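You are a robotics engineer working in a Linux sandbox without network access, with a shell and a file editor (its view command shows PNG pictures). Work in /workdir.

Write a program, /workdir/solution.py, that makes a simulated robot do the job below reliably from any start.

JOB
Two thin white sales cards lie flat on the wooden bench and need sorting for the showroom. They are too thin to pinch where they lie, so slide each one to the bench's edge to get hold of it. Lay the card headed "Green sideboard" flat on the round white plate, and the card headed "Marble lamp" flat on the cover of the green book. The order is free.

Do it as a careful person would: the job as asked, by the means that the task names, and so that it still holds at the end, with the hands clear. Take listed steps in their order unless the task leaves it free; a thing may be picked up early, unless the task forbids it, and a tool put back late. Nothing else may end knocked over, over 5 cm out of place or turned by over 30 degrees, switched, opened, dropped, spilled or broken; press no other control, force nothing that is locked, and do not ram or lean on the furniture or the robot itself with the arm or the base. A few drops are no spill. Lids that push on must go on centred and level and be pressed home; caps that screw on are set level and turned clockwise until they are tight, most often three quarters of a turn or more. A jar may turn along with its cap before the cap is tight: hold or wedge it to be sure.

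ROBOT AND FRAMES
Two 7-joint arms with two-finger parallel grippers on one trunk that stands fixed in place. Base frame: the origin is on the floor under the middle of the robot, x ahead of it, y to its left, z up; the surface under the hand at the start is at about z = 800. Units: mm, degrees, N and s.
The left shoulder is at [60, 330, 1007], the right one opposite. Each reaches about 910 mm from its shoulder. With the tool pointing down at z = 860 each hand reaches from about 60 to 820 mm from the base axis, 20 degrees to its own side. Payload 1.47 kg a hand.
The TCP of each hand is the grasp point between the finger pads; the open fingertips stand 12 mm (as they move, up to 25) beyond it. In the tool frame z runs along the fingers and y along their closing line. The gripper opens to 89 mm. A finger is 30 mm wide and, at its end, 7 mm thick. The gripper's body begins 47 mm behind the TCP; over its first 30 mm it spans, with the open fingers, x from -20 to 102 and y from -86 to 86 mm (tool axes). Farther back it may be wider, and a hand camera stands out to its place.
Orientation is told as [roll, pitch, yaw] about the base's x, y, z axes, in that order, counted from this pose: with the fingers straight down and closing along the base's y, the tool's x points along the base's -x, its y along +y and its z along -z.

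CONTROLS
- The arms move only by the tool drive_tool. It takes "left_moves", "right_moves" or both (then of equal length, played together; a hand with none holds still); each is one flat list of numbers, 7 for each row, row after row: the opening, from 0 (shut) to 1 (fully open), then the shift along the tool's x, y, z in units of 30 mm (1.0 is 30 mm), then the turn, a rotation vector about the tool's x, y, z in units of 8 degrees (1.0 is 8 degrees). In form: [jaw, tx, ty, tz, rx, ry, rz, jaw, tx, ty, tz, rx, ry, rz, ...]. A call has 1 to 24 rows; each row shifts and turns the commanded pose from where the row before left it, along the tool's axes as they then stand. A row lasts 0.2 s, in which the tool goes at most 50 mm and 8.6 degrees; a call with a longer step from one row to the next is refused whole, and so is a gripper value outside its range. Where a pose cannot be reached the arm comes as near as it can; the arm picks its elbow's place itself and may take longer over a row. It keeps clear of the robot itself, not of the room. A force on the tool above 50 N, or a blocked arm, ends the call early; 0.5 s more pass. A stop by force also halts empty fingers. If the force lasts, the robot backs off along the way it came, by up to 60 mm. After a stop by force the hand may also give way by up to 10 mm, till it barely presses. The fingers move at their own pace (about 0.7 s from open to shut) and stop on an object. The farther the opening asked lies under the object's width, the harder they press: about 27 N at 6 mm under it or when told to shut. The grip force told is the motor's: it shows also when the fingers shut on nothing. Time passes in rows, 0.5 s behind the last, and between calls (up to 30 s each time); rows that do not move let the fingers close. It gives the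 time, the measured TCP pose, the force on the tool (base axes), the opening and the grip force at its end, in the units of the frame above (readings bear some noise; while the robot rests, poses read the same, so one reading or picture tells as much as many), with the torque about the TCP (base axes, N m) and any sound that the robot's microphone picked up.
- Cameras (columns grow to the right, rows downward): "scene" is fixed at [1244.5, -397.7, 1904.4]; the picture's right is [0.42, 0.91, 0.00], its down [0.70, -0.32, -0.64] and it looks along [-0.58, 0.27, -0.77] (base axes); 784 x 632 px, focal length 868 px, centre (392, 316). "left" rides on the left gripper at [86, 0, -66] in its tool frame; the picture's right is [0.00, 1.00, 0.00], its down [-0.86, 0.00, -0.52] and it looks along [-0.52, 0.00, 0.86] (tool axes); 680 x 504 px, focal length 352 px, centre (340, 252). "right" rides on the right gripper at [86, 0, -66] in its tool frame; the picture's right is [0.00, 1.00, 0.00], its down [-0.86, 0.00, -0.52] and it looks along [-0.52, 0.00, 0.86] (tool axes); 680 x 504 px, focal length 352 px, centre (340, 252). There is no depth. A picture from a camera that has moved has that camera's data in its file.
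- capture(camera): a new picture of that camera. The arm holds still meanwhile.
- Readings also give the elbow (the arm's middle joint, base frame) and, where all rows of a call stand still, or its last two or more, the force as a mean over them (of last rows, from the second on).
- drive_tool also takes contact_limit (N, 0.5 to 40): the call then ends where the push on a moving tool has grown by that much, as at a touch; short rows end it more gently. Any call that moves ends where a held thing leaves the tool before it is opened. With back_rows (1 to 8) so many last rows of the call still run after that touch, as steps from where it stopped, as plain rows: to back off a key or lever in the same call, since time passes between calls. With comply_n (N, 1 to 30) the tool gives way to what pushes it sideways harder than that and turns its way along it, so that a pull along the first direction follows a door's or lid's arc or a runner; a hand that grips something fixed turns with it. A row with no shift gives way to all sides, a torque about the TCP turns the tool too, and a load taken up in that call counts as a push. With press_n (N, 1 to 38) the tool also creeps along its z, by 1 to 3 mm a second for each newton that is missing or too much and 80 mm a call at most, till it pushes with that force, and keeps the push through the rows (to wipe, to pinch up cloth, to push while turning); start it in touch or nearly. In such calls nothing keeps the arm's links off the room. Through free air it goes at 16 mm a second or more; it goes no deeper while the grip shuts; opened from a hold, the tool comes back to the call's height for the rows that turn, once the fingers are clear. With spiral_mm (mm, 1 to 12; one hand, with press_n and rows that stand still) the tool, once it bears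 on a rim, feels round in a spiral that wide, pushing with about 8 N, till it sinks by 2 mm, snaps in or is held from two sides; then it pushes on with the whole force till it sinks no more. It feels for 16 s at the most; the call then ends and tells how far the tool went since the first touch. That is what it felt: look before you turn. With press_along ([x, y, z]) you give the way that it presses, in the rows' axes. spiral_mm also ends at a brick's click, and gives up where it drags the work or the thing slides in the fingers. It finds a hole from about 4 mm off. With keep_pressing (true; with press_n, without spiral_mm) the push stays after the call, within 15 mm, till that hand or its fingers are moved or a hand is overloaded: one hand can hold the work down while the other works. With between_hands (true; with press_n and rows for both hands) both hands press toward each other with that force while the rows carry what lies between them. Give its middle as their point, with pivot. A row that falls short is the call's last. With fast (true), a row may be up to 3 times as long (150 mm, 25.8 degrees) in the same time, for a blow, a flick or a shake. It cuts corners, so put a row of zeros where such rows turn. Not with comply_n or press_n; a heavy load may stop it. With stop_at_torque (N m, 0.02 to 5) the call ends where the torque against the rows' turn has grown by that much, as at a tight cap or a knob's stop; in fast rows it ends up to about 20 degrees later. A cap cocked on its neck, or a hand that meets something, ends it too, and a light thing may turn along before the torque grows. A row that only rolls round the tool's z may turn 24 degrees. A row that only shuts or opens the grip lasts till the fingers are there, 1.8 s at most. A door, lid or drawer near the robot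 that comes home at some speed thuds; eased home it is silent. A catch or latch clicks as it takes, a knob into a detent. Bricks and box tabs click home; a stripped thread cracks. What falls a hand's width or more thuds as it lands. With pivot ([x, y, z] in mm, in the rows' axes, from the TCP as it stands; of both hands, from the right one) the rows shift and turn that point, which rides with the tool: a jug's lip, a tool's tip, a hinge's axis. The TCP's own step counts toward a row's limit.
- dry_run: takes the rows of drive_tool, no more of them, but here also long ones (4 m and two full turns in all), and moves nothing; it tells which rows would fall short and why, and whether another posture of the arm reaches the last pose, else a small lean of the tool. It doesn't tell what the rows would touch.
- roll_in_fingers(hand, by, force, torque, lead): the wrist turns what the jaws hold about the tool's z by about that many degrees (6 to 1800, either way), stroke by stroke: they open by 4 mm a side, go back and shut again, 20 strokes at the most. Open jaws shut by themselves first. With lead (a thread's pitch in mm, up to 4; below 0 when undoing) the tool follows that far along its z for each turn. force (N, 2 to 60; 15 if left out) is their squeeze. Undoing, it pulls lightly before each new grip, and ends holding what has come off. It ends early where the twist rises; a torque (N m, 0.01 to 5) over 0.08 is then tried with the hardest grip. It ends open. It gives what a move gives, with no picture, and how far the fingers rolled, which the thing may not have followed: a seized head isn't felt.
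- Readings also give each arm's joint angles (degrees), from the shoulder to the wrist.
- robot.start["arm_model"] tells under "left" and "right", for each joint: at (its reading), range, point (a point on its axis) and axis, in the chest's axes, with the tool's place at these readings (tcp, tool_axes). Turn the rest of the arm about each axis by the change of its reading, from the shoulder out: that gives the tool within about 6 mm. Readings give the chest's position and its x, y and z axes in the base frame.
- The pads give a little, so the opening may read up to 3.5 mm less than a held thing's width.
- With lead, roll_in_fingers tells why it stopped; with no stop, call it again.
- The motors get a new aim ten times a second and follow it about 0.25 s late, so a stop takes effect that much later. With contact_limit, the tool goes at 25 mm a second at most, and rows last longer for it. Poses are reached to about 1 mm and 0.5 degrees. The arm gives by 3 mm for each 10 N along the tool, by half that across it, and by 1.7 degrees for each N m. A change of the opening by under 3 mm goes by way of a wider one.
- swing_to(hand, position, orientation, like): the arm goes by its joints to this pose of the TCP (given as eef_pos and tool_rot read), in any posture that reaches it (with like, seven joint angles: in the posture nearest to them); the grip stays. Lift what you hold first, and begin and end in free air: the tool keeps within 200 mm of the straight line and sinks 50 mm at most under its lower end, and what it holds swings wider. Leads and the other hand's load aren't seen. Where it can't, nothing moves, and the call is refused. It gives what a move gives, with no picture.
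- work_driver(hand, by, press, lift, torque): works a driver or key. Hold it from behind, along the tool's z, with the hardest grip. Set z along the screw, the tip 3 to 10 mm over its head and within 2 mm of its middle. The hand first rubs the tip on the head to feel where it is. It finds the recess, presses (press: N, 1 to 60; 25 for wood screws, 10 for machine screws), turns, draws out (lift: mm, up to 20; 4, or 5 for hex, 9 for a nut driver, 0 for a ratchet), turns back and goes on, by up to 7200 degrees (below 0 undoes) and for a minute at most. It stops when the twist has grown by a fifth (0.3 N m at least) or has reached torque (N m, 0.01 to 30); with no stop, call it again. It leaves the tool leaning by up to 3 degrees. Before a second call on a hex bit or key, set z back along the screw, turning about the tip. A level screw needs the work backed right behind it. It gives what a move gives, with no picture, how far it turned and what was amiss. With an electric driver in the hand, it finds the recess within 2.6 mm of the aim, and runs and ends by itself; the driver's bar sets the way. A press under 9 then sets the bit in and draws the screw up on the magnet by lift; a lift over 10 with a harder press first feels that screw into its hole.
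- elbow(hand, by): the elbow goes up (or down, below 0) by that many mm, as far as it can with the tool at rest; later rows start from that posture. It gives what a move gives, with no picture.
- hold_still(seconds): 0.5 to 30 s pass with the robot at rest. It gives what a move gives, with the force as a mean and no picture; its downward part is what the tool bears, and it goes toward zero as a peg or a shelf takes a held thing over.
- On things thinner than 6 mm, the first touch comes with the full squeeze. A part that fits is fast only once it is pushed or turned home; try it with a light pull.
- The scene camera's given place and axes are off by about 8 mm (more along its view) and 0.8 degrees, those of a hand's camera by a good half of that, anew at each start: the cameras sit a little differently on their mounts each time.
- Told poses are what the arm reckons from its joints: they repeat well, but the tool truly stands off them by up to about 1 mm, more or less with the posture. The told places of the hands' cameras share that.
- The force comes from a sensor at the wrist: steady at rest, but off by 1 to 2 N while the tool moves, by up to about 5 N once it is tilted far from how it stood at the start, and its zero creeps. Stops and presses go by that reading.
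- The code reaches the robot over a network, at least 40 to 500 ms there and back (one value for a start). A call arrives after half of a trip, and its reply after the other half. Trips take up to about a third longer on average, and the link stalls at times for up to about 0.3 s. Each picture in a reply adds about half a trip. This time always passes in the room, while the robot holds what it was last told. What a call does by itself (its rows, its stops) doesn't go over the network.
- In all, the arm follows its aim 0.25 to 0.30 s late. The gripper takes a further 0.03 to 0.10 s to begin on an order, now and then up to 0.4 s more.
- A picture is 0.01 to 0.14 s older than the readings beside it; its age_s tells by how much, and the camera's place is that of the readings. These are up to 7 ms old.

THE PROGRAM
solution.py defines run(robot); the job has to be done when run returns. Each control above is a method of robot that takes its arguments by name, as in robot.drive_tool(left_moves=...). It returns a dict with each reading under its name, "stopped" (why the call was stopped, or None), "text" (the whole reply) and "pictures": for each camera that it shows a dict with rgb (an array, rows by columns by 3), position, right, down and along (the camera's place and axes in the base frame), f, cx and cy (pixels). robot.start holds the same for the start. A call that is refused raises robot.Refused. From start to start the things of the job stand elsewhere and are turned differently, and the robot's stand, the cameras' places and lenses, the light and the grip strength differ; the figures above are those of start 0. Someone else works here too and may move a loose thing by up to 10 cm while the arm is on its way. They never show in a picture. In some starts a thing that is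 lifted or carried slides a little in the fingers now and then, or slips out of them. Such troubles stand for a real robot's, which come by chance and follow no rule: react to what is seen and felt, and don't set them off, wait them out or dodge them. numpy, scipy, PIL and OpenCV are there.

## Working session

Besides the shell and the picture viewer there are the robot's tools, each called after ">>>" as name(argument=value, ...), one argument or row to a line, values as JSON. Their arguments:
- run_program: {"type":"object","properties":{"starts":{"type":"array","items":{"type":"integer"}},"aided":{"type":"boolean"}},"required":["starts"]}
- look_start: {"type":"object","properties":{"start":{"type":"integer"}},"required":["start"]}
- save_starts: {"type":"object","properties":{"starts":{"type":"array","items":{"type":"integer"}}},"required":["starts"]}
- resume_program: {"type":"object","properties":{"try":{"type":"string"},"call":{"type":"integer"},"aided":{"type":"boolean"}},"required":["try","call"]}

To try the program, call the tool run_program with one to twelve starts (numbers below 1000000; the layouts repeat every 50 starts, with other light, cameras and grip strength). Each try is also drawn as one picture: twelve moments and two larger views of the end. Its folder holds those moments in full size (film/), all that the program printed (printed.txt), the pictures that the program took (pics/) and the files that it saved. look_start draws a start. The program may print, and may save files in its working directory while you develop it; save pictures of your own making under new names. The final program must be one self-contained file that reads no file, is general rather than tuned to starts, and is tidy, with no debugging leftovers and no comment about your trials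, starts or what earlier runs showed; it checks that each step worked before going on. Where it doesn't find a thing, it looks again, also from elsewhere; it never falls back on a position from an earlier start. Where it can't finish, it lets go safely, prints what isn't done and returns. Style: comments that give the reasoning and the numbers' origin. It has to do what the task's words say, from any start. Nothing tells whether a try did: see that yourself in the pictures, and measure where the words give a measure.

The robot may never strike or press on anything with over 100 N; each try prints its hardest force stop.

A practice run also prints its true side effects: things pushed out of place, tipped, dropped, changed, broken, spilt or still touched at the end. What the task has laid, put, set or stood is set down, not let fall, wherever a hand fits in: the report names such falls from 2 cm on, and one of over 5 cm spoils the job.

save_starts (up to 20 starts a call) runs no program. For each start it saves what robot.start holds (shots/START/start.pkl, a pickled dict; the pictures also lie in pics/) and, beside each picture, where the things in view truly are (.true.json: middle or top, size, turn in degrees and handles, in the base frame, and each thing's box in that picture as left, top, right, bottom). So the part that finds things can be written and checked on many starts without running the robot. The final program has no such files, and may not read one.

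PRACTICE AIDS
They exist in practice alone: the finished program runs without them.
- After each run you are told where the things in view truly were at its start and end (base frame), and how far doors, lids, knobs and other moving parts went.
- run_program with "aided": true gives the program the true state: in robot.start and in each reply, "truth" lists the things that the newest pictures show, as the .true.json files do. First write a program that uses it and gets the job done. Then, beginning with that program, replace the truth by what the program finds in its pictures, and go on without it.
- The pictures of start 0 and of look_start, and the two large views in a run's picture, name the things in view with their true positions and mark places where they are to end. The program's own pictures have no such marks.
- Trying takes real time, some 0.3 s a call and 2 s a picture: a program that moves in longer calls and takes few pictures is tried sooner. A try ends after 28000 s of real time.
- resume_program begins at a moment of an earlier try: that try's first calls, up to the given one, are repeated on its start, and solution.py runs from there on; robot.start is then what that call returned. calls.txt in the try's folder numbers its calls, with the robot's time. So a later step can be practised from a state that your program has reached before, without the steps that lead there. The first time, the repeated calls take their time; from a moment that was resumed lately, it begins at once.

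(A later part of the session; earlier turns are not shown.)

>>> run_program(
  starts=[15,16,18,13,3,6],
  aided=true,
)

```text
start 15: the program ran to its end; ended at 501 s after 282 calls; force stops 0; side effects: lamp sales card was let fall 3 cm into its place; picture: runs/021_start15/film.png
truly, at the start (base frame, mm): sideboard sales card middle [525.0, 115.0, 800.0], turned -179.0 degrees; side plate middle [726.0, 224.0, 810.0], turned 0.0 degrees; lamp sales card middle [457.0, -140.0, 800.0], turned -49.0 degrees; dark linen book middle [676.0, -191.0, 814.0], turned 68.0 degrees; left cabinet door middle [856.0, 114.0, 1000.0], turned to 0.0 degrees (shut 0.0, open 100.0)
truly, at the end (base frame, mm): sideboard sales card middle [723.0, 226.0, 810.0], turned -130.0 degrees; side plate middle [725.0, 226.0, 810.0], turned 3.0 degrees; lamp sales card middle [678.0, -191.0, 828.0], turned -87.0 degrees; dark linen book middle [676.0, -191.0, 814.0], turned 68.0 degrees; kitchen scale tare button middle [629.0, -465.0, 819.0], slid to -0.0 (shut 0.0, open 2.0)
truly, parts that move: left cabinet door turns from 0 (shut) to 100 (open) degrees: 0 at the start, 0 to 0 on the way, 0 at the end; kitchen scale tare button slides from 0 (shut) to 2 (open) mm: -0 at the start, -0 to -0 on the way, -0 at the end; ink pad lid turns from 0 (shut) to 175 (open) degrees: -0 at the start, -0 to -0 on the way, -0 at the end; right cabinet door turns from 0 (shut) to 100 (open) degrees: 0 at the start, 0 to 0 on the way, 0 at the end
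  3.2 -3.1] yerr 0.2 tilt 0.0/0 | edge [320.3 111.3 799.9] -0.4
> withdraw
    [282] t=500.6 drive r [389.7, -379.2, 1147.6] F=[0.0, -0.2, -0.1] w=88.8 q=[55, -60, -32, 127, -38, 88, 28] el=[-48, -535, 1194] 
"Green sideboard" lies on the plate.
"Marble lamp" lies on the book.

start 16: the program ran to its end; ended at 1004 s after 578 calls; force stops 0; side effects: card doesn't lie flat; picture: runs/021_start16/film.png
truly, at the start (base frame, mm): sideboard sales card middle [397.0, 174.0, 800.0], turned 122.0 degrees; side plate middle [716.0, 196.0, 810.0], turned 113.0 degrees; lamp sales card middle [355.0, -160.0, 800.0], turned 87.0 degrees; dark linen book middle [571.0, -76.0, 814.0], turned 165.0 degrees; kitchen scale tare button middle [629.0, -465.0, 819.0], slid to -0.0 (shut 0.0, open 2.0); kitchen scale middle [715.0, -410.0, 809.0], turned -90.0 degrees; right cabinet door middle [856.0, -115.0, 1000.0], turned to 0.0 degrees (shut 0.0, open 100.0); ink pad lid middle [743.0, 410.0, 814.0], turned to -0.0 degrees (shut 0.0, open 175.0)
truly, at the end (base frame, mm): sideboard sales card middle [674.0, 191.0, 815.0], turned 167.0 degrees; side plate middle [718.0, 197.0, 810.0], turned 114.0 degrees; lamp sales card middle [570.0, -79.0, 828.0], turned 76.0 degrees; dark linen book middle [571.0, -76.0, 814.0], turned 165.0 degrees; kitchen scale tare button middle [629.0, -465.0, 819.0], slid to -0.0 (shut 0.0, open 2.0)
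truly, parts that move: kitchen scale tare button slides from 0 (shut) to 2 (open) mm: -0 at the start, -0 to -0 on the way, -0 at the end; right cabinet door turns from 0 (shut) to 100 (open) degrees: 0 at the start, 0 to 0 on the way, 0 at the end; ink pad lid turns from 0 (shut) to 175 (open) degrees: -0 at the start, -0 to -0 on the way, -0 at the end; left cabinet door turns from 0 (shut) to 100 (open) degrees: 0 at the start, 0 to 0 on the way, 0 at the end
.5 q=[15, -45, -15, 129, -12, 75, 3] el=[-102, 387, 1250] 
    [578] t=1003.7 swing l [390.4, 379.6, 1149.7] F=[1.1, 0.8, -0.1] w=88.5 q=[41, -52, -28, 127, -28, 82, 18] el=[-77, 480, 1224] 
NOT DONE: "Green sideboard" was not seen on the plate.
"Marble lamp" lies on the book.

start 18: the program ran to its end; ended at 1122 s after 570 calls; force stops 0; side effects: none; picture: runs/021_start18/film.png
truly, at the start (base frame, mm): sideboard sales card middle [460.0, 153.0, 800.0], turned -143.0 degrees; side plate middle [691.0, 88.0, 810.0], turned 19.0 degrees; lamp sales card middle [321.0, -186.0, 800.0], turned -136.0 degrees; dark linen book middle [571.0, -227.0, 814.0], turned -53.0 degrees; left cabinet door middle [806.0, 65.0, 1000.0], turned to 0.0 degrees (shut 0.0, open 100.0); ink pad lid middle [748.0, 304.0, 814.0], turned to -0.0 degrees (shut 0.0, open 175.0); ink pad middle [749.0, 304.0, 806.0], turned -90.0 degrees
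truly, at the end (base frame, mm): sideboard sales card middle [687.0, 87.0, 809.0], turned -109.0 degrees; side plate middle [691.0, 88.0, 810.0], turned 19.0 degrees; lamp sales card middle [577.0, -229.0, 828.0], turned -149.0 degrees; dark linen book middle [575.0, -230.0, 814.0], turned -52.0 degrees; kitchen scale tare button middle [579.0, -515.0, 819.0], slid to -0.0 (shut 0.0, open 2.0); kitchen scale middle [665.0, -460.0, 809.0], turned -90.0 degrees
truly, parts that move: left cabinet door turns from 0 (shut) to 100 (open) degrees: 0 at the start, 0 to 0 on the way, 0 at the end; ink pad lid turns from 0 (shut) to 175 (open) degrees: -0 at the start, -0 to -0 on the way, -0 at the end; kitchen scale tare button slides from 0 (shut) to 2 (open) mm: -0 at the start, -0 to -0 on the way, -0 at the end; right cabinet door turns from 0 (shut) to 100 (open) degrees: 0 at the start, 0 to 0 on the way, 0 at the end
.6  88.1 821.1] err [0.6 0.1 1.1] | edge [269.  -89.7 801.3] 0.2
> withdraw
    [570] t=1122.2 drive l [390.8, 379.0, 1150.4] F=[-0.7, 0.0, -0.3] w=88.7 q=[46, -54, -30, 127, -32, 84, 22] el=[-68, 500, 1215] 
"Green sideboard" lies on the plate.
"Marble lamp" lies on the book.

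start 13: the program ran to its end; ended at 542 s after 334 calls; force stops 0; side effects: none; picture: runs/021_start13/film.png
truly, at the start (base frame, mm): sideboard sales card middle [432.0, 109.0, 800.0], turned -6.0 degrees; side plate middle [642.0, 320.0, 810.0], turned 147.0 degrees; lamp sales card middle [450.0, -140.0, 800.0], turned 26.0 degrees; dark linen book middle [693.0, -33.0, 814.0], turned 19.0 degrees; kitchen scale tare button middle [679.0, -415.0, 819.0], slid to -0.0 (shut 0.0, open 2.0)
truly, at the end (base frame, mm): sideboard sales card middle [639.0, 318.0, 811.0], turned 69.0 degrees; side plate middle [641.0, 319.0, 810.0], turned 147.0 degrees; lamp sales card middle [693.0, -29.0, 828.0], turned 9.0 degrees; dark linen book middle [693.0, -33.0, 814.0], turned 19.0 degrees; kitchen scale tare button middle [679.0, -415.0, 819.0], slid to -0.0 (shut 0.0, open 2.0)
truly, parts that move: kitchen scale tare button slides from 0 (shut) to 2 (open) mm: -0 at the start, -0 to -0 on the way, -0 at the end; left cabinet door turns from 0 (shut) to 100 (open) degrees: 0 at the start, 0 to 0 on the way, 0 at the end; right cabinet door turns from 0 (shut) to 100 (open) degrees: 0 at the start, 0 to 0 on the way, 0 at the end; ink pad lid turns from 0 (shut) to 175 (open) degrees: -0 at the start, -0 to -0 on the way, -0 at the end
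4 319.1 820.1] err [0.4 0.1 0.1] | edge [ 368.4 -160.4  800.1] 0.1
> withdraw
    [334] t=542.3 drive l [389.5, 382.0, 1148.7] F=[0.0, 0.5, -0.3] w=88.8 q=[41, -53, -28, 128, -29, 81, 19] el=[-80, 483, 1220] 
"Green sideboard" lies on the plate.
"Marble lamp" lies on the book.

start 3: the program ran to its end; ended at 912 s after 534 calls; force stops 0; side effects: none; picture: runs/021_start3/film.png
truly, at the start (base frame, mm): sideboard sales card middle [398.0, 193.0, 800.0], turned -116.0 degrees; side plate middle [631.0, 327.0, 810.0], turned -161.0 degrees; lamp sales card middle [416.0, -219.0, 800.0], turned -107.0 degrees; dark linen book middle [652.0, 53.0, 814.0], turned 110.0 degrees; right cabinet door middle [856.0, -65.0, 1000.0], turned to 0.0 degrees (shut 0.0, open 100.0); kitchen scale tare button middle [629.0, -415.0, 819.0], slid to -0.0 (shut 0.0, open 2.0)
truly, at the end (base frame, mm): sideboard sales card middle [630.0, 328.0, 811.0], turned -53.0 degrees; side plate middle [631.0, 327.0, 810.0], turned -160.0 degrees; lamp sales card middle [653.0, 56.0, 828.0], turned -79.0 degrees; dark linen book middle [652.0, 53.0, 814.0], turned 110.0 degrees; kitchen scale tare button middle [629.0, -415.0, 819.0], slid to -0.0 (shut 0.0, open 2.0); glass candle holder middle [660.0, -540.0, 865.0], turned -90.0 degrees
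truly, parts that move: right cabinet door turns from 0 (shut) to 100 (open) degrees: 0 at the start, 0 to 0 on the way, 0 at the end; kitchen scale tare button slides from 0 (shut) to 2 (open) mm: -0 at the start, -0 to -0 on the way, -0 at the end; left cabinet door turns from 0 (shut) to 100 (open) degrees: 0 at the start, 0 to 0 on the way, 0 at the end; ink pad lid turns from 0 (shut) to 175 (open) degrees: -0 at the start, -0 to -0 on the way, -0 at the end
.7 -0.5 -1.5] yerr 0.2 tilt 0.0/0 | edge [315.5 109.3 799.8] -0.0
> withdraw
    [534] t=911.8 drive l [388.7, 380.5, 1148.1] F=[-0.4, -0.2, 1.1] w=88.8 q=[34, -50, -25, 128, -24, 79, 14] el=[-90, 457, 1230] 
"Green sideboard" lies on the plate.
"Marble lamp" lies on the book.

start 6: the program ran to its end; ended at 898 s after 515 calls; force stops 0; side effects: none; picture: runs/021_start6/film.png
truly, at the start (base frame, mm): sideboard sales card middle [380.0, 295.0, 800.0], turned 115.0 degrees; side plate middle [650.0, 262.0, 810.0], turned 155.0 degrees; lamp sales card middle [474.0, -232.0, 800.0], turned -117.0 degrees; dark linen book middle [688.0, -116.0, 814.0], turned 147.0 degrees; left cabinet door middle [856.0, 164.0, 1000.0], turned to 0.0 degrees (shut 0.0, open 100.0)
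truly, at the end (base frame, mm): sideboard sales card middle [644.0, 275.0, 810.0], turned 159.0 degrees; side plate middle [648.0, 266.0, 810.0], turned 161.0 degrees; lamp sales card middle [730.0, -128.0, 828.0], turned -112.0 degrees; dark linen book middle [728.0, -127.0, 814.0], turned 155.0 degrees; kitchen scale tare button middle [629.0, -415.0, 819.0], slid to -0.0 (shut 0.0, open 2.0); glass candle holder middle [660.0, -540.0, 865.0], turned -90.0 degrees
truly, parts that move: left cabinet door turns from 0 (shut) to 100 (open) degrees: 0 at the start, 0 to 0 on the way, 0 at the end; kitchen scale tare button slides from 0 (shut) to 2 (open) mm: -0 at the start, -0 to -0 on the way, -0 at the end; right cabinet door turns from 0 (shut) to 100 (open) degrees: 0 at the start, 0 to 0 on the way, -0 at the end; ink pad lid turns from 0 (shut) to 175 (open) degrees: -0 at the start, -0 to -0 on the way, -0 at the end
6.2 820.9] err [-0.8  0.2  0.9] | edge [ 318.8 -155.2  800.9] -0.4
> withdraw
    [515] t=898.0 drive l [389.4, 379.3, 1148.3] F=[0.7, -0.5, 0.2] w=88.8 q=[44, -54, -29, 128, -31, 83, 21] el=[-73, 496, 1216] 
"Green sideboard" lies on the plate.
"Marble lamp" lies on the book.
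```

```bash
cd /workdir; cat > dev/story.py <<'EOF'
import sys,re
for run in sys.argv[1:]:
    print('==',run)
    for l in open(run+'/printed.txt'):
        if l.startswith('    [') or not l.strip() or l.startswith(('> withdraw','> survey','> check','> calib','= calib','= hover','> hover','= set_down','> pinch','= check')): continue
        if l.startswith('= survey'):
            parts=[re.sub(r' +',' ',p) for p in l[9:].split('|')[:-1]]
            l='   S '+' | '.join(re.sub(r' yerr \S+','',p).strip() for p in sorted(parts,key=str.strip))
        print(l.rstrip()[:250])
EOF
python3 dev/story.py runs/021_start16 runs/021_start6
```

```text
== runs/021_start16
   S Green [398.1 172.5 804.2] err [ 1.1 -1.5 4.2] tilt 2.6/0 | Marbl [ 353.3 -159.2 797.4] err [-1.7 0.8 -2.6] tilt 1.8/0 | book [569.4 -75.4 821.1] err [-1.6 0.6 -6.9] tilt 0.0/0 | plate [714. 196.1 832.2] err [-2. 0.1 12.2]
   S Green [396.6 173.8 801.1] err [-0.4 -0.2 1.1] tilt 2.1/0 | Marbl [ 355.1 -159.4 801. ] err [0.1 0.6 1. ] tilt 2.4/0 | book [570.9 -75.7 824.6] err [-0.1 0.3 -3.4] tilt 0.0/0 | plate [715.5 195.6 820.5] err [-0.5 -0.4 0.5]
> slide Marble lamp
= slide Marbl [ 337.7 -123.1  798.8] err [-0.3  0.9 -1.2] yerr -0.1 tilt 0.3/0 edge [ 320.5 -163.4  800.4]
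Looking INJECTED drop right 28
Looking again: the card slipped out of the fingers
   S Green [396.5 173. 801. ] err [-0.5 -1. 1. ] tilt 2.2/0 | Marbl [ 424.2 -113.8 815.3] err [0.2 0.2 0.3] tilt 20.9/23 | book [571.5 -75.8 824.9] err [ 0.5 0.2 -3.1] tilt 0.0/0 | plate [715.4 195.5 820.4] err [-0.6 -0.5 0.4]
> set_right Marble lamp
> push Marble lamp book
   S Green [396.8 173.4 801.5] err [-0.2 -0.6 1.5] tilt 2.1/0 | Marbl [389.5 -61.9 802.1] err [0.5 0.1 2.1] tilt 1.9/0 | book [571.1 -75.8 824.9] err [ 0.1 0.2 -3.1] tilt 0.0/0 | plate [715.1 194.9 820.4] err [-0.9 -1.1 0.4]
> slide Marble lamp
= slide Marbl [ 332.7 -105.   798.8] err [-0.3  1.  -1.2] yerr 0.0 tilt 0.3/0 edge [ 316.8 -201.2  800.4]
> set_down right book  -5.555016066911062
   S Green [400. 171.7 802.3] err [ 3. -2.3 2.3] tilt 0.6/0 | Marbl [569.9 -78.7 828.1] err [-0.1 0.3 0.1] tilt 1.9/0 | book [571.3 -75.8 824.7] err [ 0.3 0.2 -3.3] tilt 0.0/0 | plate [715.3 195.4 820.5] err [-0.7 -0.6 0.5]
> slide Green sideboard
= slide Green [336.2 105.3 799.2] err [ 0.2 -0.7 -0.8] yerr 0.9 tilt 0.3/0 edge [319.2  15.9 800.4]
Looking INJECTED drop left -25
Looking again: the card slipped out of the fingers
   S Green [633.1 179.5 820.8] err [-0.9 -0.5 0.8] tilt 1.8/0 | Marbl [569.7 -78.6 828.4] err [-0.3 0.4 0.4] tilt 2.2/0 | book [570.9 -75.7 824.8] err [-0.1 0.3 -3.2] tilt 0.0/0 | plate [715.5 195.7 820.5] err [-0.5 -0.3 0.5]
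> set_right Green sideboard
> slide Green sideboard
Looking again: "Green sideboard" is not under the fingertips
   S Green [655.6 184. 818.5] err [-0.4 -1. 1.5] tilt 8.4/8 | Marbl [569.7 -78.7 828.2] err [-0.3 0.3 0.2] tilt 2.4/0 | book [570.9 -75.9 824.6] err [-0.1 0.1 -3.4] tilt 0.0/0 | plate [715.6 196.1 820.5] err [-0.4 0.1 0.5]
> set_right Green sideboard
> push Green sideboard plate
   S Green [660.4 183.4 818.2] err [-0.6 -0.6 2.2] tilt 8.4/7 | Marbl [570.1 -78.7 828.6] err [0.1 0.3 0.6] tilt 2.3/0 | book [571.3 -75.9 825.1] err [ 0.3 0.1 -2.9] tilt 0.0/0 | plate [715.1 196.2 820.5] err [-0.9 0.2 0.5]
> set_right Green sideboard
> push Green sideboard plate
   S Green [663.4 184.4 817.5] err [-0.6 -0.6 1.5] tilt 8.4/7 | Marbl [570.2 -78.7 828.3] err [0.2 0.3 0.3] tilt 2.3/0 | book [571.4 -75.9 824.7] err [ 0.4 0.1 -3.3] tilt 0.0/0 | plate [715.3 196.4 820.4] err [-0.7 0.4 0.4]
> set_right Green sideboard
> push Green sideboard plate
   S Green [663.9 184.1 817.2] err [-0.1 -0.9 1.2] tilt 8.3/7 | Marbl [570.1 -78.8 828.5] err [0.1 0.2 0.5] tilt 2.4/0 | book [571.3 -75.9 825. ] err [ 0.3 0.1 -3. ] tilt 0.0/0 | plate [715.3 195.9 820.5] err [-0.7 -0.1 0.5]
> set_right Green sideboard
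> push Green sideboard plate
   S Green [664.2 184.8 817.5] err [ 0.2 -0.2 1.5] tilt 8.4/7 | Marbl [570.2 -78.6 828.8] err [0.2 0.4 0.8] tilt 2.3/0 | book [571.3 -75.7 825.2] err [ 0.3 0.3 -2.8] tilt 0.0/0 | plate [715.3 196.5 820.5] err [-0.7 0.5 0.5]
> set_right Green sideboard
> push Green sideboard plate
   S Green [664.7 184.9 817.3] err [-0.3 -0.1 1.3] tilt 8.4/7 | Marbl [570. -78.6 828.8] err [-0. 0.4 0.8] tilt 2.2/0 | book [571.1 -75.7 825.2] err [ 0.1 0.3 -2.8] tilt 0.0/0 | plate [715.4 196.4 820.4] err [-0.6 0.4 0.4]
> set_right Green sideboard
> push Green sideboard plate
   S Green [665.4 185. 817.4] err [-0.6 -0. 1.4] tilt 8.3/7 | Marbl [569.9 -78.6 828.3] err [-0.1 0.4 0.3] tilt 2.2/0 | book [571. -75.8 824.9] err [ 0. 0.2 -3.1] tilt 0.0/0 | plate [715.5 196.2 820.5] err [-0.5 0.2 0.5]
> set_right Green sideboard
> push Green sideboard plate
   S Green [666.1 185.1 817. ] err [ 0.1 -0.9 2. ] tilt 8.1/7 | Marbl [569.9 -78.5 828.4] err [-0.1 0.5 0.4] tilt 2.3/0 | book [571.1 -75.6 824.9] err [ 0.1 0.4 -3.1] tilt 0.0/0 | plate [715.1 195.9 820.4] err [-0.9 -0.1 0.4]
> set_right Green sideboard
> slide Green sideboard
Looking again: "Green sideboard" is not under the fingertips
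   S Green [667.6 185.9 817.3] err [-0.4 -1.1 2.3] tilt 8.1/7 | Marbl [570. -78.7 828.4] err [0. 0.3 0.4] tilt 2.4/0 | book [571.2 -75.9 824.9] err [ 0.2 0.1 -3.1] tilt 0.0/0 | plate [715.7 196.1 820.4] err [-1.3 -0.9 0.4]
> set_right Green sideboard
> slide Green sideboard
Looking again: "Green sideboard" is not under the fingertips
   S Green [668.7 186.4 816.9] err [-0.3 -0.6 1.9] tilt 8.1/7 | Marbl [570.2 -78.6 828.6] err [0.2 0.4 0.6] tilt 2.2/0 | book [571.3 -75.8 824.9] err [ 0.3 0.2 -3.1] tilt 0.0/0 | plate [715.8 196.1 820.4] err [-1.2 -0.9 0.4]
> set_right Green sideboard
> slide Green sideboard
Looking again: "Green sideboard" is not under the fingertips
   S Green [669.6 187.5 817.2] err [-0.4 -0.5 2.2] tilt 8.2/7 | Marbl [570.2 -78.8 828.5] err [0.2 0.2 0.5] tilt 2.1/0 | book [571.3 -76. 825. ] err [ 0.3 0. -3. ] tilt 0.0/0 | plate [716.1 196.4 820.4] err [-0.9 -0.6 0.4]
> set_right Green sideboard
> slide Green sideboard
Looking again: "Green sideboard" is not under the fingertips
   S Green [669.7 187.9 817. ] err [-0.3 -0.1 2. ] tilt 8.2/7 | Marbl [569.9 -78.5 828.4] err [-0.1 0.5 0.4] tilt 2.4/0 | book [571.1 -75.6 824.8] err [ 0.1 0.4 -3.2] tilt 0.0/0 | plate [716.3 196.4 820.5] err [-0.7 -0.6 0.5]
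> set_right Green sideboard
> slide Green sideboard
Looking again: "Green sideboard" is not under the fingertips
   S Green [670.9 188.2 816.9] err [-0.1 -0.8 1.9] tilt 8.3/7 | Marbl [569.9 -78.5 828.4] err [-0.1 0.5 0.4] tilt 2.1/0 | book [571. -75.7 824.9] err [ 0. 0.3 -3.1] tilt 0.0/0 | plate [716.3 196.3 820.4] err [-0.7 -0.7 0.4]
> set_right Green sideboard
> slide Green sideboard
Looking again: "Green sideboard" is not under the fingertips
   S Green [671.7 188.6 816.9] err [-0.3 -0.4 1.9] tilt 8.1/7 | Marbl [570.3 -78.6 828.4] err [0.3 0.4 0.4] tilt 2.4/0 | book [571.4 -75.7 824.8] err [ 0.4 0.3 -3.2] tilt 0.0/0 | plate [716.5 196.4 820.5] err [-1.5 -0.6 0.5]
> set_right Green sideboard
> slide Green sideboard
Looking again: "Green sideboard" is not under the fingertips
   S Green [672.4 189.3 817.1] err [-0.6 -0.7 2.1] tilt 8.2/7 | Marbl [570. -78.7 828.5] err [0. 0.3 0.5] tilt 2.3/0 | book [571.2 -75.8 825. ] err [ 0.2 0.2 -3. ] tilt 0.0/0 | plate [716.7 196.5 820.4] err [-1.3 -0.5 0.4]
> set_right Green sideboard
> slide Green sideboard
Looking again: "Green sideboard" is not under the fingertips
   S Green [672.9 189.7 816.8] err [-0.1 -1.3 1.8] tilt 8.2/7 | Marbl [569.9 -78.7 828.2] err [-0.1 0.3 0.2] tilt 2.3/0 | book [571. -75.9 824.7] err [-0. 0.1 -3.3] tilt 0.0/0 | plate [716.8 196.1 820.4] err [-1.2 -0.9 0.4]
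> set_right Green sideboard
> slide Green sideboard
Looking again: "Green sideboard" is not under the fingertips
NOT DONE: "Green sideboard" was not seen on the plate.
"Marble lamp" lies on the book.
== runs/021_start6
   S Green [384. 296.6 810.4] err [ 4. 1.6 10.4] tilt 1.2/0 | Marbl [ 475.5 -226.5 811.6] err [ 1.5 5.5 11.6] tilt 1.2/0 | book [ 690.8 -110.8 835.5] err [2.8 5.2 7.5] tilt 0.0/0 | plate [653.9 264.6 825. ] err [3.9 2.6 5. ]
   S Green [379.2 295.3 801.4] err [-0.8 0.3 1.4] tilt 2.0/0 | Marbl [ 473.9 -231.4 801.2] err [-0.1 0.6 1.2] tilt 2.9/0 | book [ 688.3 -115.6 825.3] err [ 0.3 0.4 -2.7] tilt 0.0/0 | plate [649.5 261.7 820.9] err [-0.5 -0.3 0.9]
> slide Marble lamp
= slide Marbl [ 334.1 -106.2  799.9] err [ 1.1  1.8 -0.1] yerr 0.2 tilt 0.1/0 edge [ 319.8 -123.6  800.9]
Looking INJECTED drop right 5
Looking again: the card slipped out of the fingers
   S Green [379.4 295.3 801.3] err [-0.6 0.3 1.3] tilt 2.0/0 | Marbl [ 548.2 -113.3 812.6] err [ 2.2 -1.3 -4.4] tilt 0.4/27 | book [ 688.4 -115.7 824.9] err [ 0.4 0.3 -3.1] tilt 0.0/0 | plate [649.4 261.9 820.9] err [-0.6 -0.1 0.9]
> slide Green sideboard
= slide Green [333.2 122.8 799.7] err [-0.8 -0.2 -0.3] yerr 0.0 tilt 0.4/0 edge [318.4 126.2 800.9]
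Looking INJECTED drop left 42
Looking again: the card slipped out of the fingers
   S Green [524.7 210.3 814.6] err [-0.3 -0.7 1.6] tilt 11.5/12 | Marbl [ 548.4 -113.8 808.3] err [ 2.4 -1.8 -8.7] tilt 6.3/27 | book [ 688.2 -115.4 824.8] err [ 0.2 0.6 -3.2] tilt 0.0/0 | plate [649. 261.7 820.9] err [-1. -0.3 0.9]
> set_right Green sideboard
> push Green sideboard plate
   S Green [516.5 207.6 812.1] err [-0.5 0.6 0.1] tilt 12.5/14 | Marbl [ 548.6 -114. 808.8] err [ 2.6 -2. -8.2] tilt 6.8/27 | book [ 688.3 -115.6 825.2] err [ 0.3 0.4 -2.8] tilt 0.0/0 | plate [649. 261.9 820.9] err [-1. -0.1 0.9]
> set_right Green sideboard
> push Green sideboard plate
   S Green [512.9 201.5 802.3] err [-1.1 0.5 2.3] tilt 1.8/0 | Marbl [ 548.4 -114. 808.7] err [ 2.4 -2. -8.3] tilt 7.1/27 | book [ 688.4 -115.7 825.2] err [ 0.4 0.3 -2.8] tilt 0.0/0 | plate [647.5 266.1 820.9] err [-0.5 0.1 0.9]
> set_right Marble lamp
> push Marble lamp book
   S Green [512.9 201.2 802.2] err [-1.1 0.2 2.2] tilt 1.9/0 | Marbl [ 570.7 -126.9 812.7] err [ 1.7 -0.9 -5.3] tilt 4.0/27 | book [ 708.6 -121.6 824.8] err [ 0.6 0.4 -3.2] tilt 0.0/0 | plate [647.4 266.1 820.9] err [-0.6 0.1 0.9]
> slide Marble lamp
Looking again: "Marble lamp" is not under the fingertips
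   S Green [513.3 201.3 802. ] err [-0.7 0.3 2. ] tilt 1.9/0 | Marbl [ 570.1 -127.4 809.2] err [ 2.1 -1.4 -7.8] tilt 4.3/27 | book [ 708.8 -121.4 825.1] err [ 0.8 0.6 -2.9] tilt 0.0/0 | plate [647.2 266. 820.9] err [-0.8 -0. 0.9]
> slide Green sideboard
= slide Green [349.6 105.6 799.9] err [-1.4  0.6 -0.1] yerr 0.6 tilt 0.5/0 edge [318.6  87.5 800.9]
> set_down left plate  28.778589593644416
   S Green [642.7 274.1 811.7] err [-1.3 -0.9 1.7] tilt 3.8/3 | Marbl [ 570.2 -127.5 810. ] err [ 2.2 -1.5 -7. ] tilt 7.5/27 | book [ 708.3 -121.7 824.9] err [ 0.3 0.3 -3.1] tilt 0.0/0 | plate [646.7 265.9 820.9] err [-1.3 -0.1 0.9]
> set_right Marble lamp
> push Marble lamp book
Looking again: not found: the book
   S Green [643.3 274.6 812.5] err [-0.7 -0.4 2.5] tilt 4.7/3 | Marbl [ 596.8 -140.4 820.6] err [-0.2 0.6 0.6] tilt 31.3/32 | book [ 728. -126.8 824.8] err [ 0. 0.2 -3.2] tilt 0.0/0 | plate [647.2 266.3 820.9] err [-0.8 0.3 0.9]
> set_right Marble lamp
> push Marble lamp book
   S Green [643.2 274.6 812.4] err [-0.8 -0.4 2.4] tilt 4.6/3 | Marbl [ 574.6 -128.6 801.9] err [0.6 0.4 1.9] tilt 2.1/0 | book [ 727.8 -126.2 824.7] err [-0.2 0.8 -3.3] tilt 0.0/0 | plate [647. 266.4 820.9] err [-1. 0.4 0.9]
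> slide Marble lamp
= slide Marbl [ 333.8 -104.8  799.7] err [ 0.8  2.2 -0.3] yerr -0.4 tilt 0.1/0 edge [ 318.8 -155.2  800.9]
> set_down right book  -3.0270607358042234
   S Green [643.3 274.6 812.5] err [-0.7 -0.4 2.5] tilt 4.6/3 | Marbl [ 727.2 -132.6 829.1] err [-0.8 1.4 1.1] tilt 2.0/0 | book [ 728.4 -126.5 824.9] err [ 0.4 0.5 -3.1] tilt 0.0/0 | plate [647.1 266.4 820.9] err [-0.9 0.4 0.9]
> set_right Marble lamp
> slide Marble lamp
= slide Marbl [ 730.8 -127.1  828.2] err [0.8 0.9 0.2] yerr 0.2 tilt 0.8/0 edge [ 318.8 -155.2  800.9]
   S Green [643.3 274.5 812.5] err [-0.7 -0.5 2.5] tilt 4.6/3 | Marbl [ 729.7 -126.8 829.1] err [-0.3 1.2 1.1] tilt 2.3/0 | book [ 728. -126.3 824.9] err [-0. 0.7 -3.1] tilt 0.0/0 | plate [647.2 266.2 820.9] err [-0.8 0.2 0.9]
"Green sideboard" lies on the plate.
"Marble lamp" lies on the book.
```

```bash
cd /workdir && python3 dev/story.py runs/021_start18 runs/021_start3 runs/021_start13 runs/021_start15 | cut -c1-200
```

```text
== runs/021_start18
   S Green [453.2 148.5 803.2] err [-6.8 -4.5 3.2] tilt 2.2/0 | Marbl [ 323.5 -186.3 804.2] err [ 2.5 -0.3 4.2] tilt 1.6/0 | book [ 573.2 -227.3 828.5] err [ 2.2 -0.3 0.5] tilt 0.0/0 | plate [683.7 88
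   S Green [460.8 153. 802. ] err [ 0.8 -0. 2. ] tilt 2.2/0 | Marbl [ 320.6 -185.4 802.5] err [-0.4 0.6 2.5] tilt 2.0/0 | book [ 570.8 -227.5 826.2] err [-0.2 -0.5 -1.8] tilt 0.0/0 | plate [691.6 88. 
> slide Marble lamp
Looking again: "Marble lamp" is not under the fingertips
   S Green [461. 153.2 801.8] err [1. 0.2 1.8] tilt 2.2/0 | Marbl [ 352.2 -240.8 801.2] err [0.2 1.2 1.2] tilt 1.7/0 | book [ 570.7 -226.7 826.4] err [-0.3 0.3 -1.6] tilt 0.0/0 | plate [691.6 87.8 821
> slide Marble lamp
= slide Marbl [ 302.7 -122.8  800.5] err [-0.3  0.2  0.5] yerr 0.4 tilt 0.6/0 edge [ 268.8 -111.3  801.3]
Looking INJECTED drop right -8
Looking again: the card slipped out of the fingers
   S Green [460.8 153. 801.7] err [0.8 0. 1.7] tilt 2.1/0 | Marbl [ 437.8 -170.3 808.8] err [ 0.8 -1.3 -7.2] tilt 3.8/24 | book [ 570.7 -226.6 826.1] err [-0.3 0.4 -1.9] tilt 0.0/0 | plate [691.6 87.9
> slide Marble lamp
Looking again: the fingertips met something other than the card
   S Green [461. 153.1 802.1] err [1. 0.1 2.1] tilt 2.5/0 | Marbl [ 437.4 -170.2 808.4] err [ 0.4 -2.2 -7.6] tilt 9.8/24 | book [ 570.8 -226.8 825.9] err [-0.2 0.2 -2.1] tilt 0.0/0 | plate [691.7 88. 
> slide Green sideboard
= slide Green [307.5 105.4 799.1] err [ 0.5 -1.6 -0.9] yerr 0.0 tilt 0.5/0 edge [272.9 118.3 801.3]
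Looking INJECTED drop left 28
Looking again: the card slipped out of the fingers
   S Green [561. 89.9 815.4] err [-0. 0.9 1.4] tilt 10.8/12 | Marbl [ 437.2 -170.2 807.2] err [ 0.2 -2.2 -8.8] tilt 8.2/24 | book [ 570.4 -226.6 826.2] err [-0.6 0.4 -1.8] tilt 0.0/0 | plate [691.3 87
> set_right Green sideboard
> push Green sideboard plate
   S Green [537.7 90.4 811.6] err [ 0.7 -0.6 0.6] tilt 8.1/10 | Marbl [ 437.6 -170.1 808.8] err [ 0.6 -2.1 -7.2] tilt 8.6/24 | book [ 570.7 -226.6 826.2] err [-0.3 0.4 -1.8] tilt 0.0/0 | plate [691.9 
> set_right Green sideboard
> push Green sideboard plate
   S Green [527.8 91.4 801.3] err [0.8 0.4 1.3] tilt 1.8/0 | Marbl [ 437.6 -170.1 806.6] err [ 0.6 -2.1 -9.4] tilt 7.5/24 | book [ 570.8 -226.7 826.1] err [-0.2 0.3 -1.9] tilt 0.0/0 | plate [691.7 87.
> set_right Marble lamp
> push Marble lamp book
   S Green [527.6 91.5 801. ] err [0.6 0.5 1. ] tilt 2.1/0 | Marbl [ 439.7 -172.3 806.7] err [ 0.7 -2.3 -9.3] tilt 6.9/25 | book [ 571.6 -227.3 826.1] err [-0.4 0.7 -1.9] tilt 0.0/0 | plate [691.7 87.
> set_right Marble lamp
> slide Marble lamp
Looking again: the fingertips met something other than the card
   S Green [527.6 91.3 800.9] err [0.6 0.3 0.9] tilt 2.1/0 | Marbl [ 440.2 -171.5 809.1] err [ 1.2 -1.5 -6.9] tilt 10.0/25 | book [ 571.6 -227.5 826. ] err [-0.4 0.5 -2. ] tilt 0.0/0 | plate [691.7 88
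> set_right Marble lamp
> push Marble lamp book
   S Green [527.5 91.4 801.1] err [0.5 0.4 1.1] tilt 2.2/0 | Marbl [ 444.7 -176.8 808. ] err [ 0.7 -1.8 -9. ] tilt 6.8/26 | book [ 574.2 -229.1 826.1] err [-0.8 0.9 -1.9] tilt 0.0/0 | plate [691.7 88.
> slide Green sideboard
= slide Green [291.6 105.7 798.8] err [ 1.6 -1.3 -1.2] yerr 0.3 tilt 0.5/0 edge [272.2 125.8 801.3]
> set_down left plate  14.045521346822571
   S Green [687.4 87.5 809.2] err [0.4 0.5 0.2] tilt 2.5/4 | Marbl [ 443.7 -174. 817.8] err [-0.3 1. 0.8] tilt 24.9/26 | book [ 574.4 -229.2 826.3] err [-0.6 0.8 -1.7] tilt 0.0/0 | plate [691.1 88. 82
> set_right Marble lamp
> push Marble lamp book
   S Green [687.7 87.5 809.3] err [0.7 0.5 0.3] tilt 1.7/4 | Marbl [ 434. -159.7 802.8] err [-0. 0.3 2.8] tilt 2.0/0 | book [ 574.6 -229.2 826. ] err [-0.4 0.8 -2. ] tilt 0.0/0 | plate [691.5 88. 820.
> slide Marble lamp
= slide Marbl [ 299.8 -102.3  800.4] err [-0.2  0.7  0.4] yerr 0.4 tilt 0.6/0 edge [269.  -89.7 801.3]
> set_down right book  -8.91802796877882
   S Green [687.8 87.5 809.6] err [0.8 0.5 0.6] tilt 1.4/4 | Marbl [ 569.3 -227.9 830.8] err [-0.7 1.1 2.8] tilt 1.2/0 | book [ 575.5 -228.5 825. ] err [ 0.5 1.5 -3. ] tilt 0.0/0 | plate [691.7 88. 82
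> set_right Marble lamp
> slide Marble lamp
= slide Marbl [ 577.4 -229.   828.3] err [ 0.4 -0.   0.3] yerr 0.3 tilt 0.4/0 edge [269.  -89.7 801.3]
   S Green [687.7 87.5 809.4] err [0.7 0.5 0.4] tilt 1.4/4 | Marbl [ 576.1 -228.1 830.4] err [-0.9 0.9 2.4] tilt 1.6/0 | book [ 574.3 -229.1 826.3] err [-0.7 0.9 -1.7] tilt 0.0/0 | plate [691.6 88.1 8
"Green sideboard" lies on the plate.
"Marble lamp" lies on the book.
== runs/021_start3
   S Green [389.7 189.1 808.3] err [-8.3 -3.9 8.3] tilt 2.7/0 | Marbl [ 415. -218.2 804.6] err [-1. 0.8 4.6] tilt 1.9/0 | book [652.1 55.2 826.7] err [ 0.1 2.2 -1.3] tilt 0.0/0 | plate [622.5 319.8 83
   S Green [396.9 193.2 803. ] err [-1.1 0.2 3. ] tilt 2.3/0 | Marbl [ 416.1 -218.2 800.5] err [0.1 0.8 0.5] tilt 2.1/0 | book [651.3 52.9 826.5] err [-0.7 -0.1 -1.5] tilt 0.0/0 | plate [629.9 326.5 8
> slide Green sideboard
= slide Green [329.  104.7 800.7] err [-1.  -0.3  0.7] yerr 0.0 tilt 0.4/0 edge [315.2 100.7 799.8]
Looking INJECTED drop left 28
Looking again: the card slipped out of the fingers
   S Green [519.2 238.3 814.5] err [-1.8 0.3 2.5] tilt 11.1/11 | Marbl [ 416.2 -218.2 800.7] err [0.2 0.8 0.7] tilt 2.2/0 | book [651.3 52.7 826.5] err [-0.7 -0.3 -1.5] tilt 0.0/0 | plate [628.7 326.4
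> set_right Green sideboard
> push Green sideboard plate
   S Green [507. 228.1 813.5] err [-1. 0.1 2.5] tilt 9.7/9 | Marbl [ 416.2 -218.3 800.4] err [0.2 0.7 0.4] tilt 2.4/0 | book [651.1 52.7 826.5] err [-0.9 -0.3 -1.5] tilt 0.0/0 | plate [629.9 326.1 826
> set_right Green sideboard
> push Green sideboard plate
   S Green [501. 222.7 802.5] err [-1. -0.3 2.5] tilt 2.6/0 | Marbl [ 416. -218.1 800.5] err [0. 0.9 0.5] tilt 2.4/0 | book [651.4 52.7 826.8] err [-0.6 -0.3 -1.2] tilt 0.0/0 | plate [629.1 326.6 822.
> slide Marble lamp
= slide Marbl [ 336.3 -106.2  798.6] err [ 0.3  0.8 -1.4] yerr -0.1 tilt 0.5/0 edge [ 320.9 -158.   799.8]
Looking INJECTED drop right -8
Looking again: the card slipped out of the fingers
Looking again: not found: the book
Looking again: not found: the book
Looking again: not found: the book
   S Green [501.5 220.1 803.5] err [-0.5 -2.9 3.5] tilt 0.9/0 | Marbl [568.3 13.7 821.8] err [-0.7 -0.3 1.8] tilt 20.0/21 | book [651.3 52.9 825.9] err [-0.7 -0.1 -2.1] tilt 0.0/0 | plate [629.1 325. 
> set_right Marble lamp
> push Marble lamp book
   S Green [501.4 219.9 803.3] err [-0.6 -3.1 3.3] tilt 0.9/0 | Marbl [541.8 7.1 802.4] err [-1.2 0.1 2.4] tilt 1.0/0 | book [652. 53.4 825.3] err [ 0. 0.4 -2.7] tilt 0.0/0 | plate [630.1 326.4 819.8]
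> slide Marble lamp
= slide Marbl [ 329.8 -105.   800.6] err [-1.2 -0.   0.6] yerr -0.1 tilt 0.3/0 edge [315.6 -96.7 799.8]
> set_down right book  -2.0708280810821975
   S Green [501.9 220.7 803. ] err [-0.1 -2.3 3. ] tilt 1.0/0 | Marbl [651.8 56.2 829.7] err [-1.2 0.2 1.7] tilt 1.7/0 | book [651.3 53. 826. ] err [-0.7 -0. -2. ] tilt 0.0/0 | plate [630. 326.9 819.6
> slide Green sideboard
= slide Green [332.5 103.9 800.7] err [-1.5 -0.1  0.7] yerr -0.0 tilt 0.1/0 edge [315.5 109.3 799.8]
> set_down left plate  34.68627684735782
   S Green [628.6 327.5 812. ] err [-1.4 -0.5 1. ] tilt 2.1/0 | Marbl [652.2 55.7 830.2] err [-0.8 -0.3 2.2] tilt 2.7/0 | book [651.3 52.5 826.5] err [-0.7 -0.5 -1.5] tilt 0.0/0 | plate [629.5 326.7 8
"Green sideboard" lies on the plate.
"Marble lamp" lies on the book.
== runs/021_start13
   S Green [431.1 110.5 793.8] err [-0.9 1.5 -6.2] tilt 2.0/0 | Marbl [ 448.3 -137. 791.5] err [-1.7 3. -8.5] tilt 0.2/0 | book [690.8 -28.6 829.6] err [-2.2 4.4 1.6] tilt 0.0/0 | plate [640.8 320.3 8
   S Green [433. 108.4 801.2] err [ 1. -0.6 1.2] tilt 2.4/0 | Marbl [ 449.8 -139.1 799.1] err [-0.2 0.9 -0.9] tilt 0.5/0 | book [692. -33.3 824.6] err [-1. -0.3 -3.4] tilt 0.0/0 | plate [642. 319.5 82
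> slide Green sideboard
= slide Green [407.3 103.  798.9] err [ 2.3 -1.  -1.1] yerr -0.7 tilt 0.3/0 edge [370.4  19.5 800.1]
Looking INJECTED drop left 42
Looking again: the card slipped out of the fingers
   S Green [531.3 221.6 812.7] err [ 0.3 -0.4 0.7] tilt 7.3/10 | Marbl [ 448.9 -140.1 800.6] err [-1.1 -0.1 0.6] tilt 1.8/0 | book [692. -33.2 824.4] err [-1. -0.2 -3.6] tilt 0.0/0 | plate [642.3 319.
> set_right Green sideboard
> push Green sideboard plate
   S Green [518.2 208.5 800.6] err [ 1.2 -0.5 0.6] tilt 2.0/0 | Marbl [ 449.1 -139.8 802.6] err [-0.9 0.2 2.6] tilt 2.8/0 | book [692. -33.7 824.2] err [-1. -0.7 -3.8] tilt 0.0/0 | plate [642.3 319.6 
> slide Marble lamp
= slide Marbl [ 409.8 -104.3  799.1] err [-0.2 -0.3 -0.9] yerr -0.1 tilt 0.4/0 edge [ 368.3 -150.8  800.1]
Looking INJECTED drop right 5
Looking again: the card slipped out of the fingers
   S Green [518.4 208.2 801.4] err [ 1.4 -0.8 1.4] tilt 2.2/0 | Marbl [565.3 -63.5 819.2] err [-1.7 -0.5 0.2] tilt 18.2/17 | book [691.9 -33.1 824.2] err [-1.1 -0.1 -3.8] tilt 0.0/0 | plate [642.1 319
> set_right Marble lamp
> push Marble lamp book
   S Green [518. 208.3 801. ] err [ 1. -0.7 1. ] tilt 2.0/0 | Marbl [537.8 -73.4 815.5] err [-1.2 -0.4 0.5] tilt 14.8/13 | book [691.8 -33.3 824.1] err [-1.2 -0.3 -3.9] tilt 0.0/0 | plate [642. 319.8 
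> set_right Marble lamp
> push Marble lamp book
   S Green [518. 208.3 801.1] err [ 1. -0.7 1.1] tilt 2.0/0 | Marbl [533.3 -74.7 801.4] err [-0.7 0.3 1.4] tilt 2.0/0 | book [691.9 -33.2 824.3] err [-1.1 -0.2 -3.7] tilt 0.0/0 | plate [642.3 319.6 82
> slide Green sideboard
= slide Green [412.  105.1 798.6] err [ 2.  -0.9 -1.4] yerr -0.4 tilt 0.4/0 edge [370.1  14.5 800.1]
> set_down left plate  33.98047448735129
   S Green [639.1 317.6 810.7] err [ 0.1 -0.4 -0.3] tilt 1.4/1 | Marbl [533. -74.6 801.6] err [-1. 0.4 1.6] tilt 2.0/0 | book [692. -33.4 824.2] err [-1. -0.4 -3.8] tilt 0.0/0 | plate [640.7 318.2 820
> slide Marble lamp
= slide Marbl [ 408.1 -103.5  799.3] err [ 0.1 -0.5 -0.7] yerr -0.1 tilt 0.5/0 edge [ 368.4 -160.4  800.1]
> set_down right book  -6.860747895554049
   S Green [639.7 318.6 810.9] err [ 0.7 0.6 -0.1] tilt 1.9/1 | Marbl [691.4 -29. 829.7] err [-1.6 0. 1.7] tilt 1.2/0 | book [692.9 -33. 823.3] err [-0.1 0. -4.7] tilt 0.0/0 | plate [641.4 319.1 820.1
"Green sideboard" lies on the plate.
"Marble lamp" lies on the book.
== runs/021_start15
   S Green [522. 114.6 805.2] err [-3. -0.4 5.2] tilt 1.1/0 | Marbl [ 450.1 -139.8 793.3] err [-6.9 0.2 -6.7] tilt 2.2/0 | book [ 668.1 -189.2 817.1] err [ -7.9 1.8 -10.9] tilt 0.0/0 | plate [724.1 22
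   S Green [525.2 115.3 801.5] err [0.2 0.3 1.5] tilt 2.4/0 | Marbl [ 456.6 -136.9 802.4] err [-0.4 3.1 2.4] tilt 0.6/0 | book [ 676.9 -189.5 824.4] err [ 0.9 1.5 -3.6] tilt 0.0/0 | plate [726.6 223.5
> slide Marble lamp
= slide Marbl [ 346.5 -104.2  799. ] err [ 1.5  1.8 -1. ] yerr 0.3 tilt 0.5/0 edge [ 320.6 -115.8  799.9]
Looking INJECTED drop right -45
Looking again: the card slipped out of the fingers
   S Green [526.7 115.4 800.7] err [1.7 0.4 0.7] tilt 0.7/0 | Marbl [ 636.4 -166.2 828.2] err [0.4 2.8 0.2] tilt 2.2/0 | book [ 677.1 -189. 823.8] err [ 1.1 2. -4.2] tilt 0.0/0 | plate [725.5 224.1 81
> set_right Marble lamp
> slide Marble lamp
= slide Marbl [ 680.4 -189.1  826.8] err [ 2.4  1.9 -1.2] yerr 0.1 tilt 0.6/0 edge [ 320.6 -115.8  799.9]
   S Green [524.7 115.3 800.4] err [-0.3 0.3 0.4] tilt 2.2/0 | Marbl [ 678.8 -189.6 828. ] err [0.8 1.4 0. ] tilt 2.2/0 | book [ 677.4 -189.6 824.3] err [ 1.4 1.4 -3.7] tilt 0.0/0 | plate [725.5 224.1
> slide Green sideboard
= slide Green [355.2 104.7 798.7] err [ 0.2  0.7 -1.3] yerr -0.5 tilt 0.4/0 edge [320.3 105.8 799.9]
Looking INJECTED drop left 5
Looking again: the card slipped out of the fingers
   S Green [616.7 188.1 815.4] err [-1.3 1.1 -1.6] tilt 15.7/15 | Marbl [ 678.9 -189.8 828.2] err [0.9 1.2 0.2] tilt 2.2/0 | book [ 677.5 -189.8 824.6] err [ 1.5 1.2 -3.4] tilt 0.0/0 | plate [725.3 22
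> set_right Green sideboard
> push Green sideboard plate
   S Green [580.4 170. 811.7] err [-0.6 1. 0.7] tilt 11.4/10 | Marbl [ 678.6 -189.8 828.1] err [0.6 1.2 0.1] tilt 2.2/0 | book [ 677.2 -189.7 824.4] err [ 1.2 1.3 -3.6] tilt 0.0/0 | plate [724.8 225.5
> set_right Green sideboard
> push Green sideboard plate
   S Green [569.9 163.4 801.2] err [0.9 0.4 1.2] tilt 2.5/0 | Marbl [ 678.5 -189.7 828.1] err [0.5 1.3 0.1] tilt 2.0/0 | book [ 677.2 -189.8 824.5] err [ 1.2 1.2 -3.5] tilt 0.0/0 | plate [725. 225.9 8
> slide Green sideboard
= slide Green [360.9 104.8 798.2] err [-0.1  0.8 -1.8] yerr 0.3 tilt 0.3/0 edge [320.3 111.3 799.9]
> set_down left plate  26.105608785232953
   S Green [722.8 226.1 810.8] err [-0.2 0.1 0.8] tilt 1.7/1 | Marbl [ 678.5 -187.7 828.5] err [0.5 3.3 0.5] tilt 2.4/0 | book [ 677.2 -187.8 824.9] err [ 1.2 3.2 -3.1] tilt 0.0/0 | plate [724.2 225.5
"Green sideboard" lies on the plate.
"Marble lamp" lies on the book.
```

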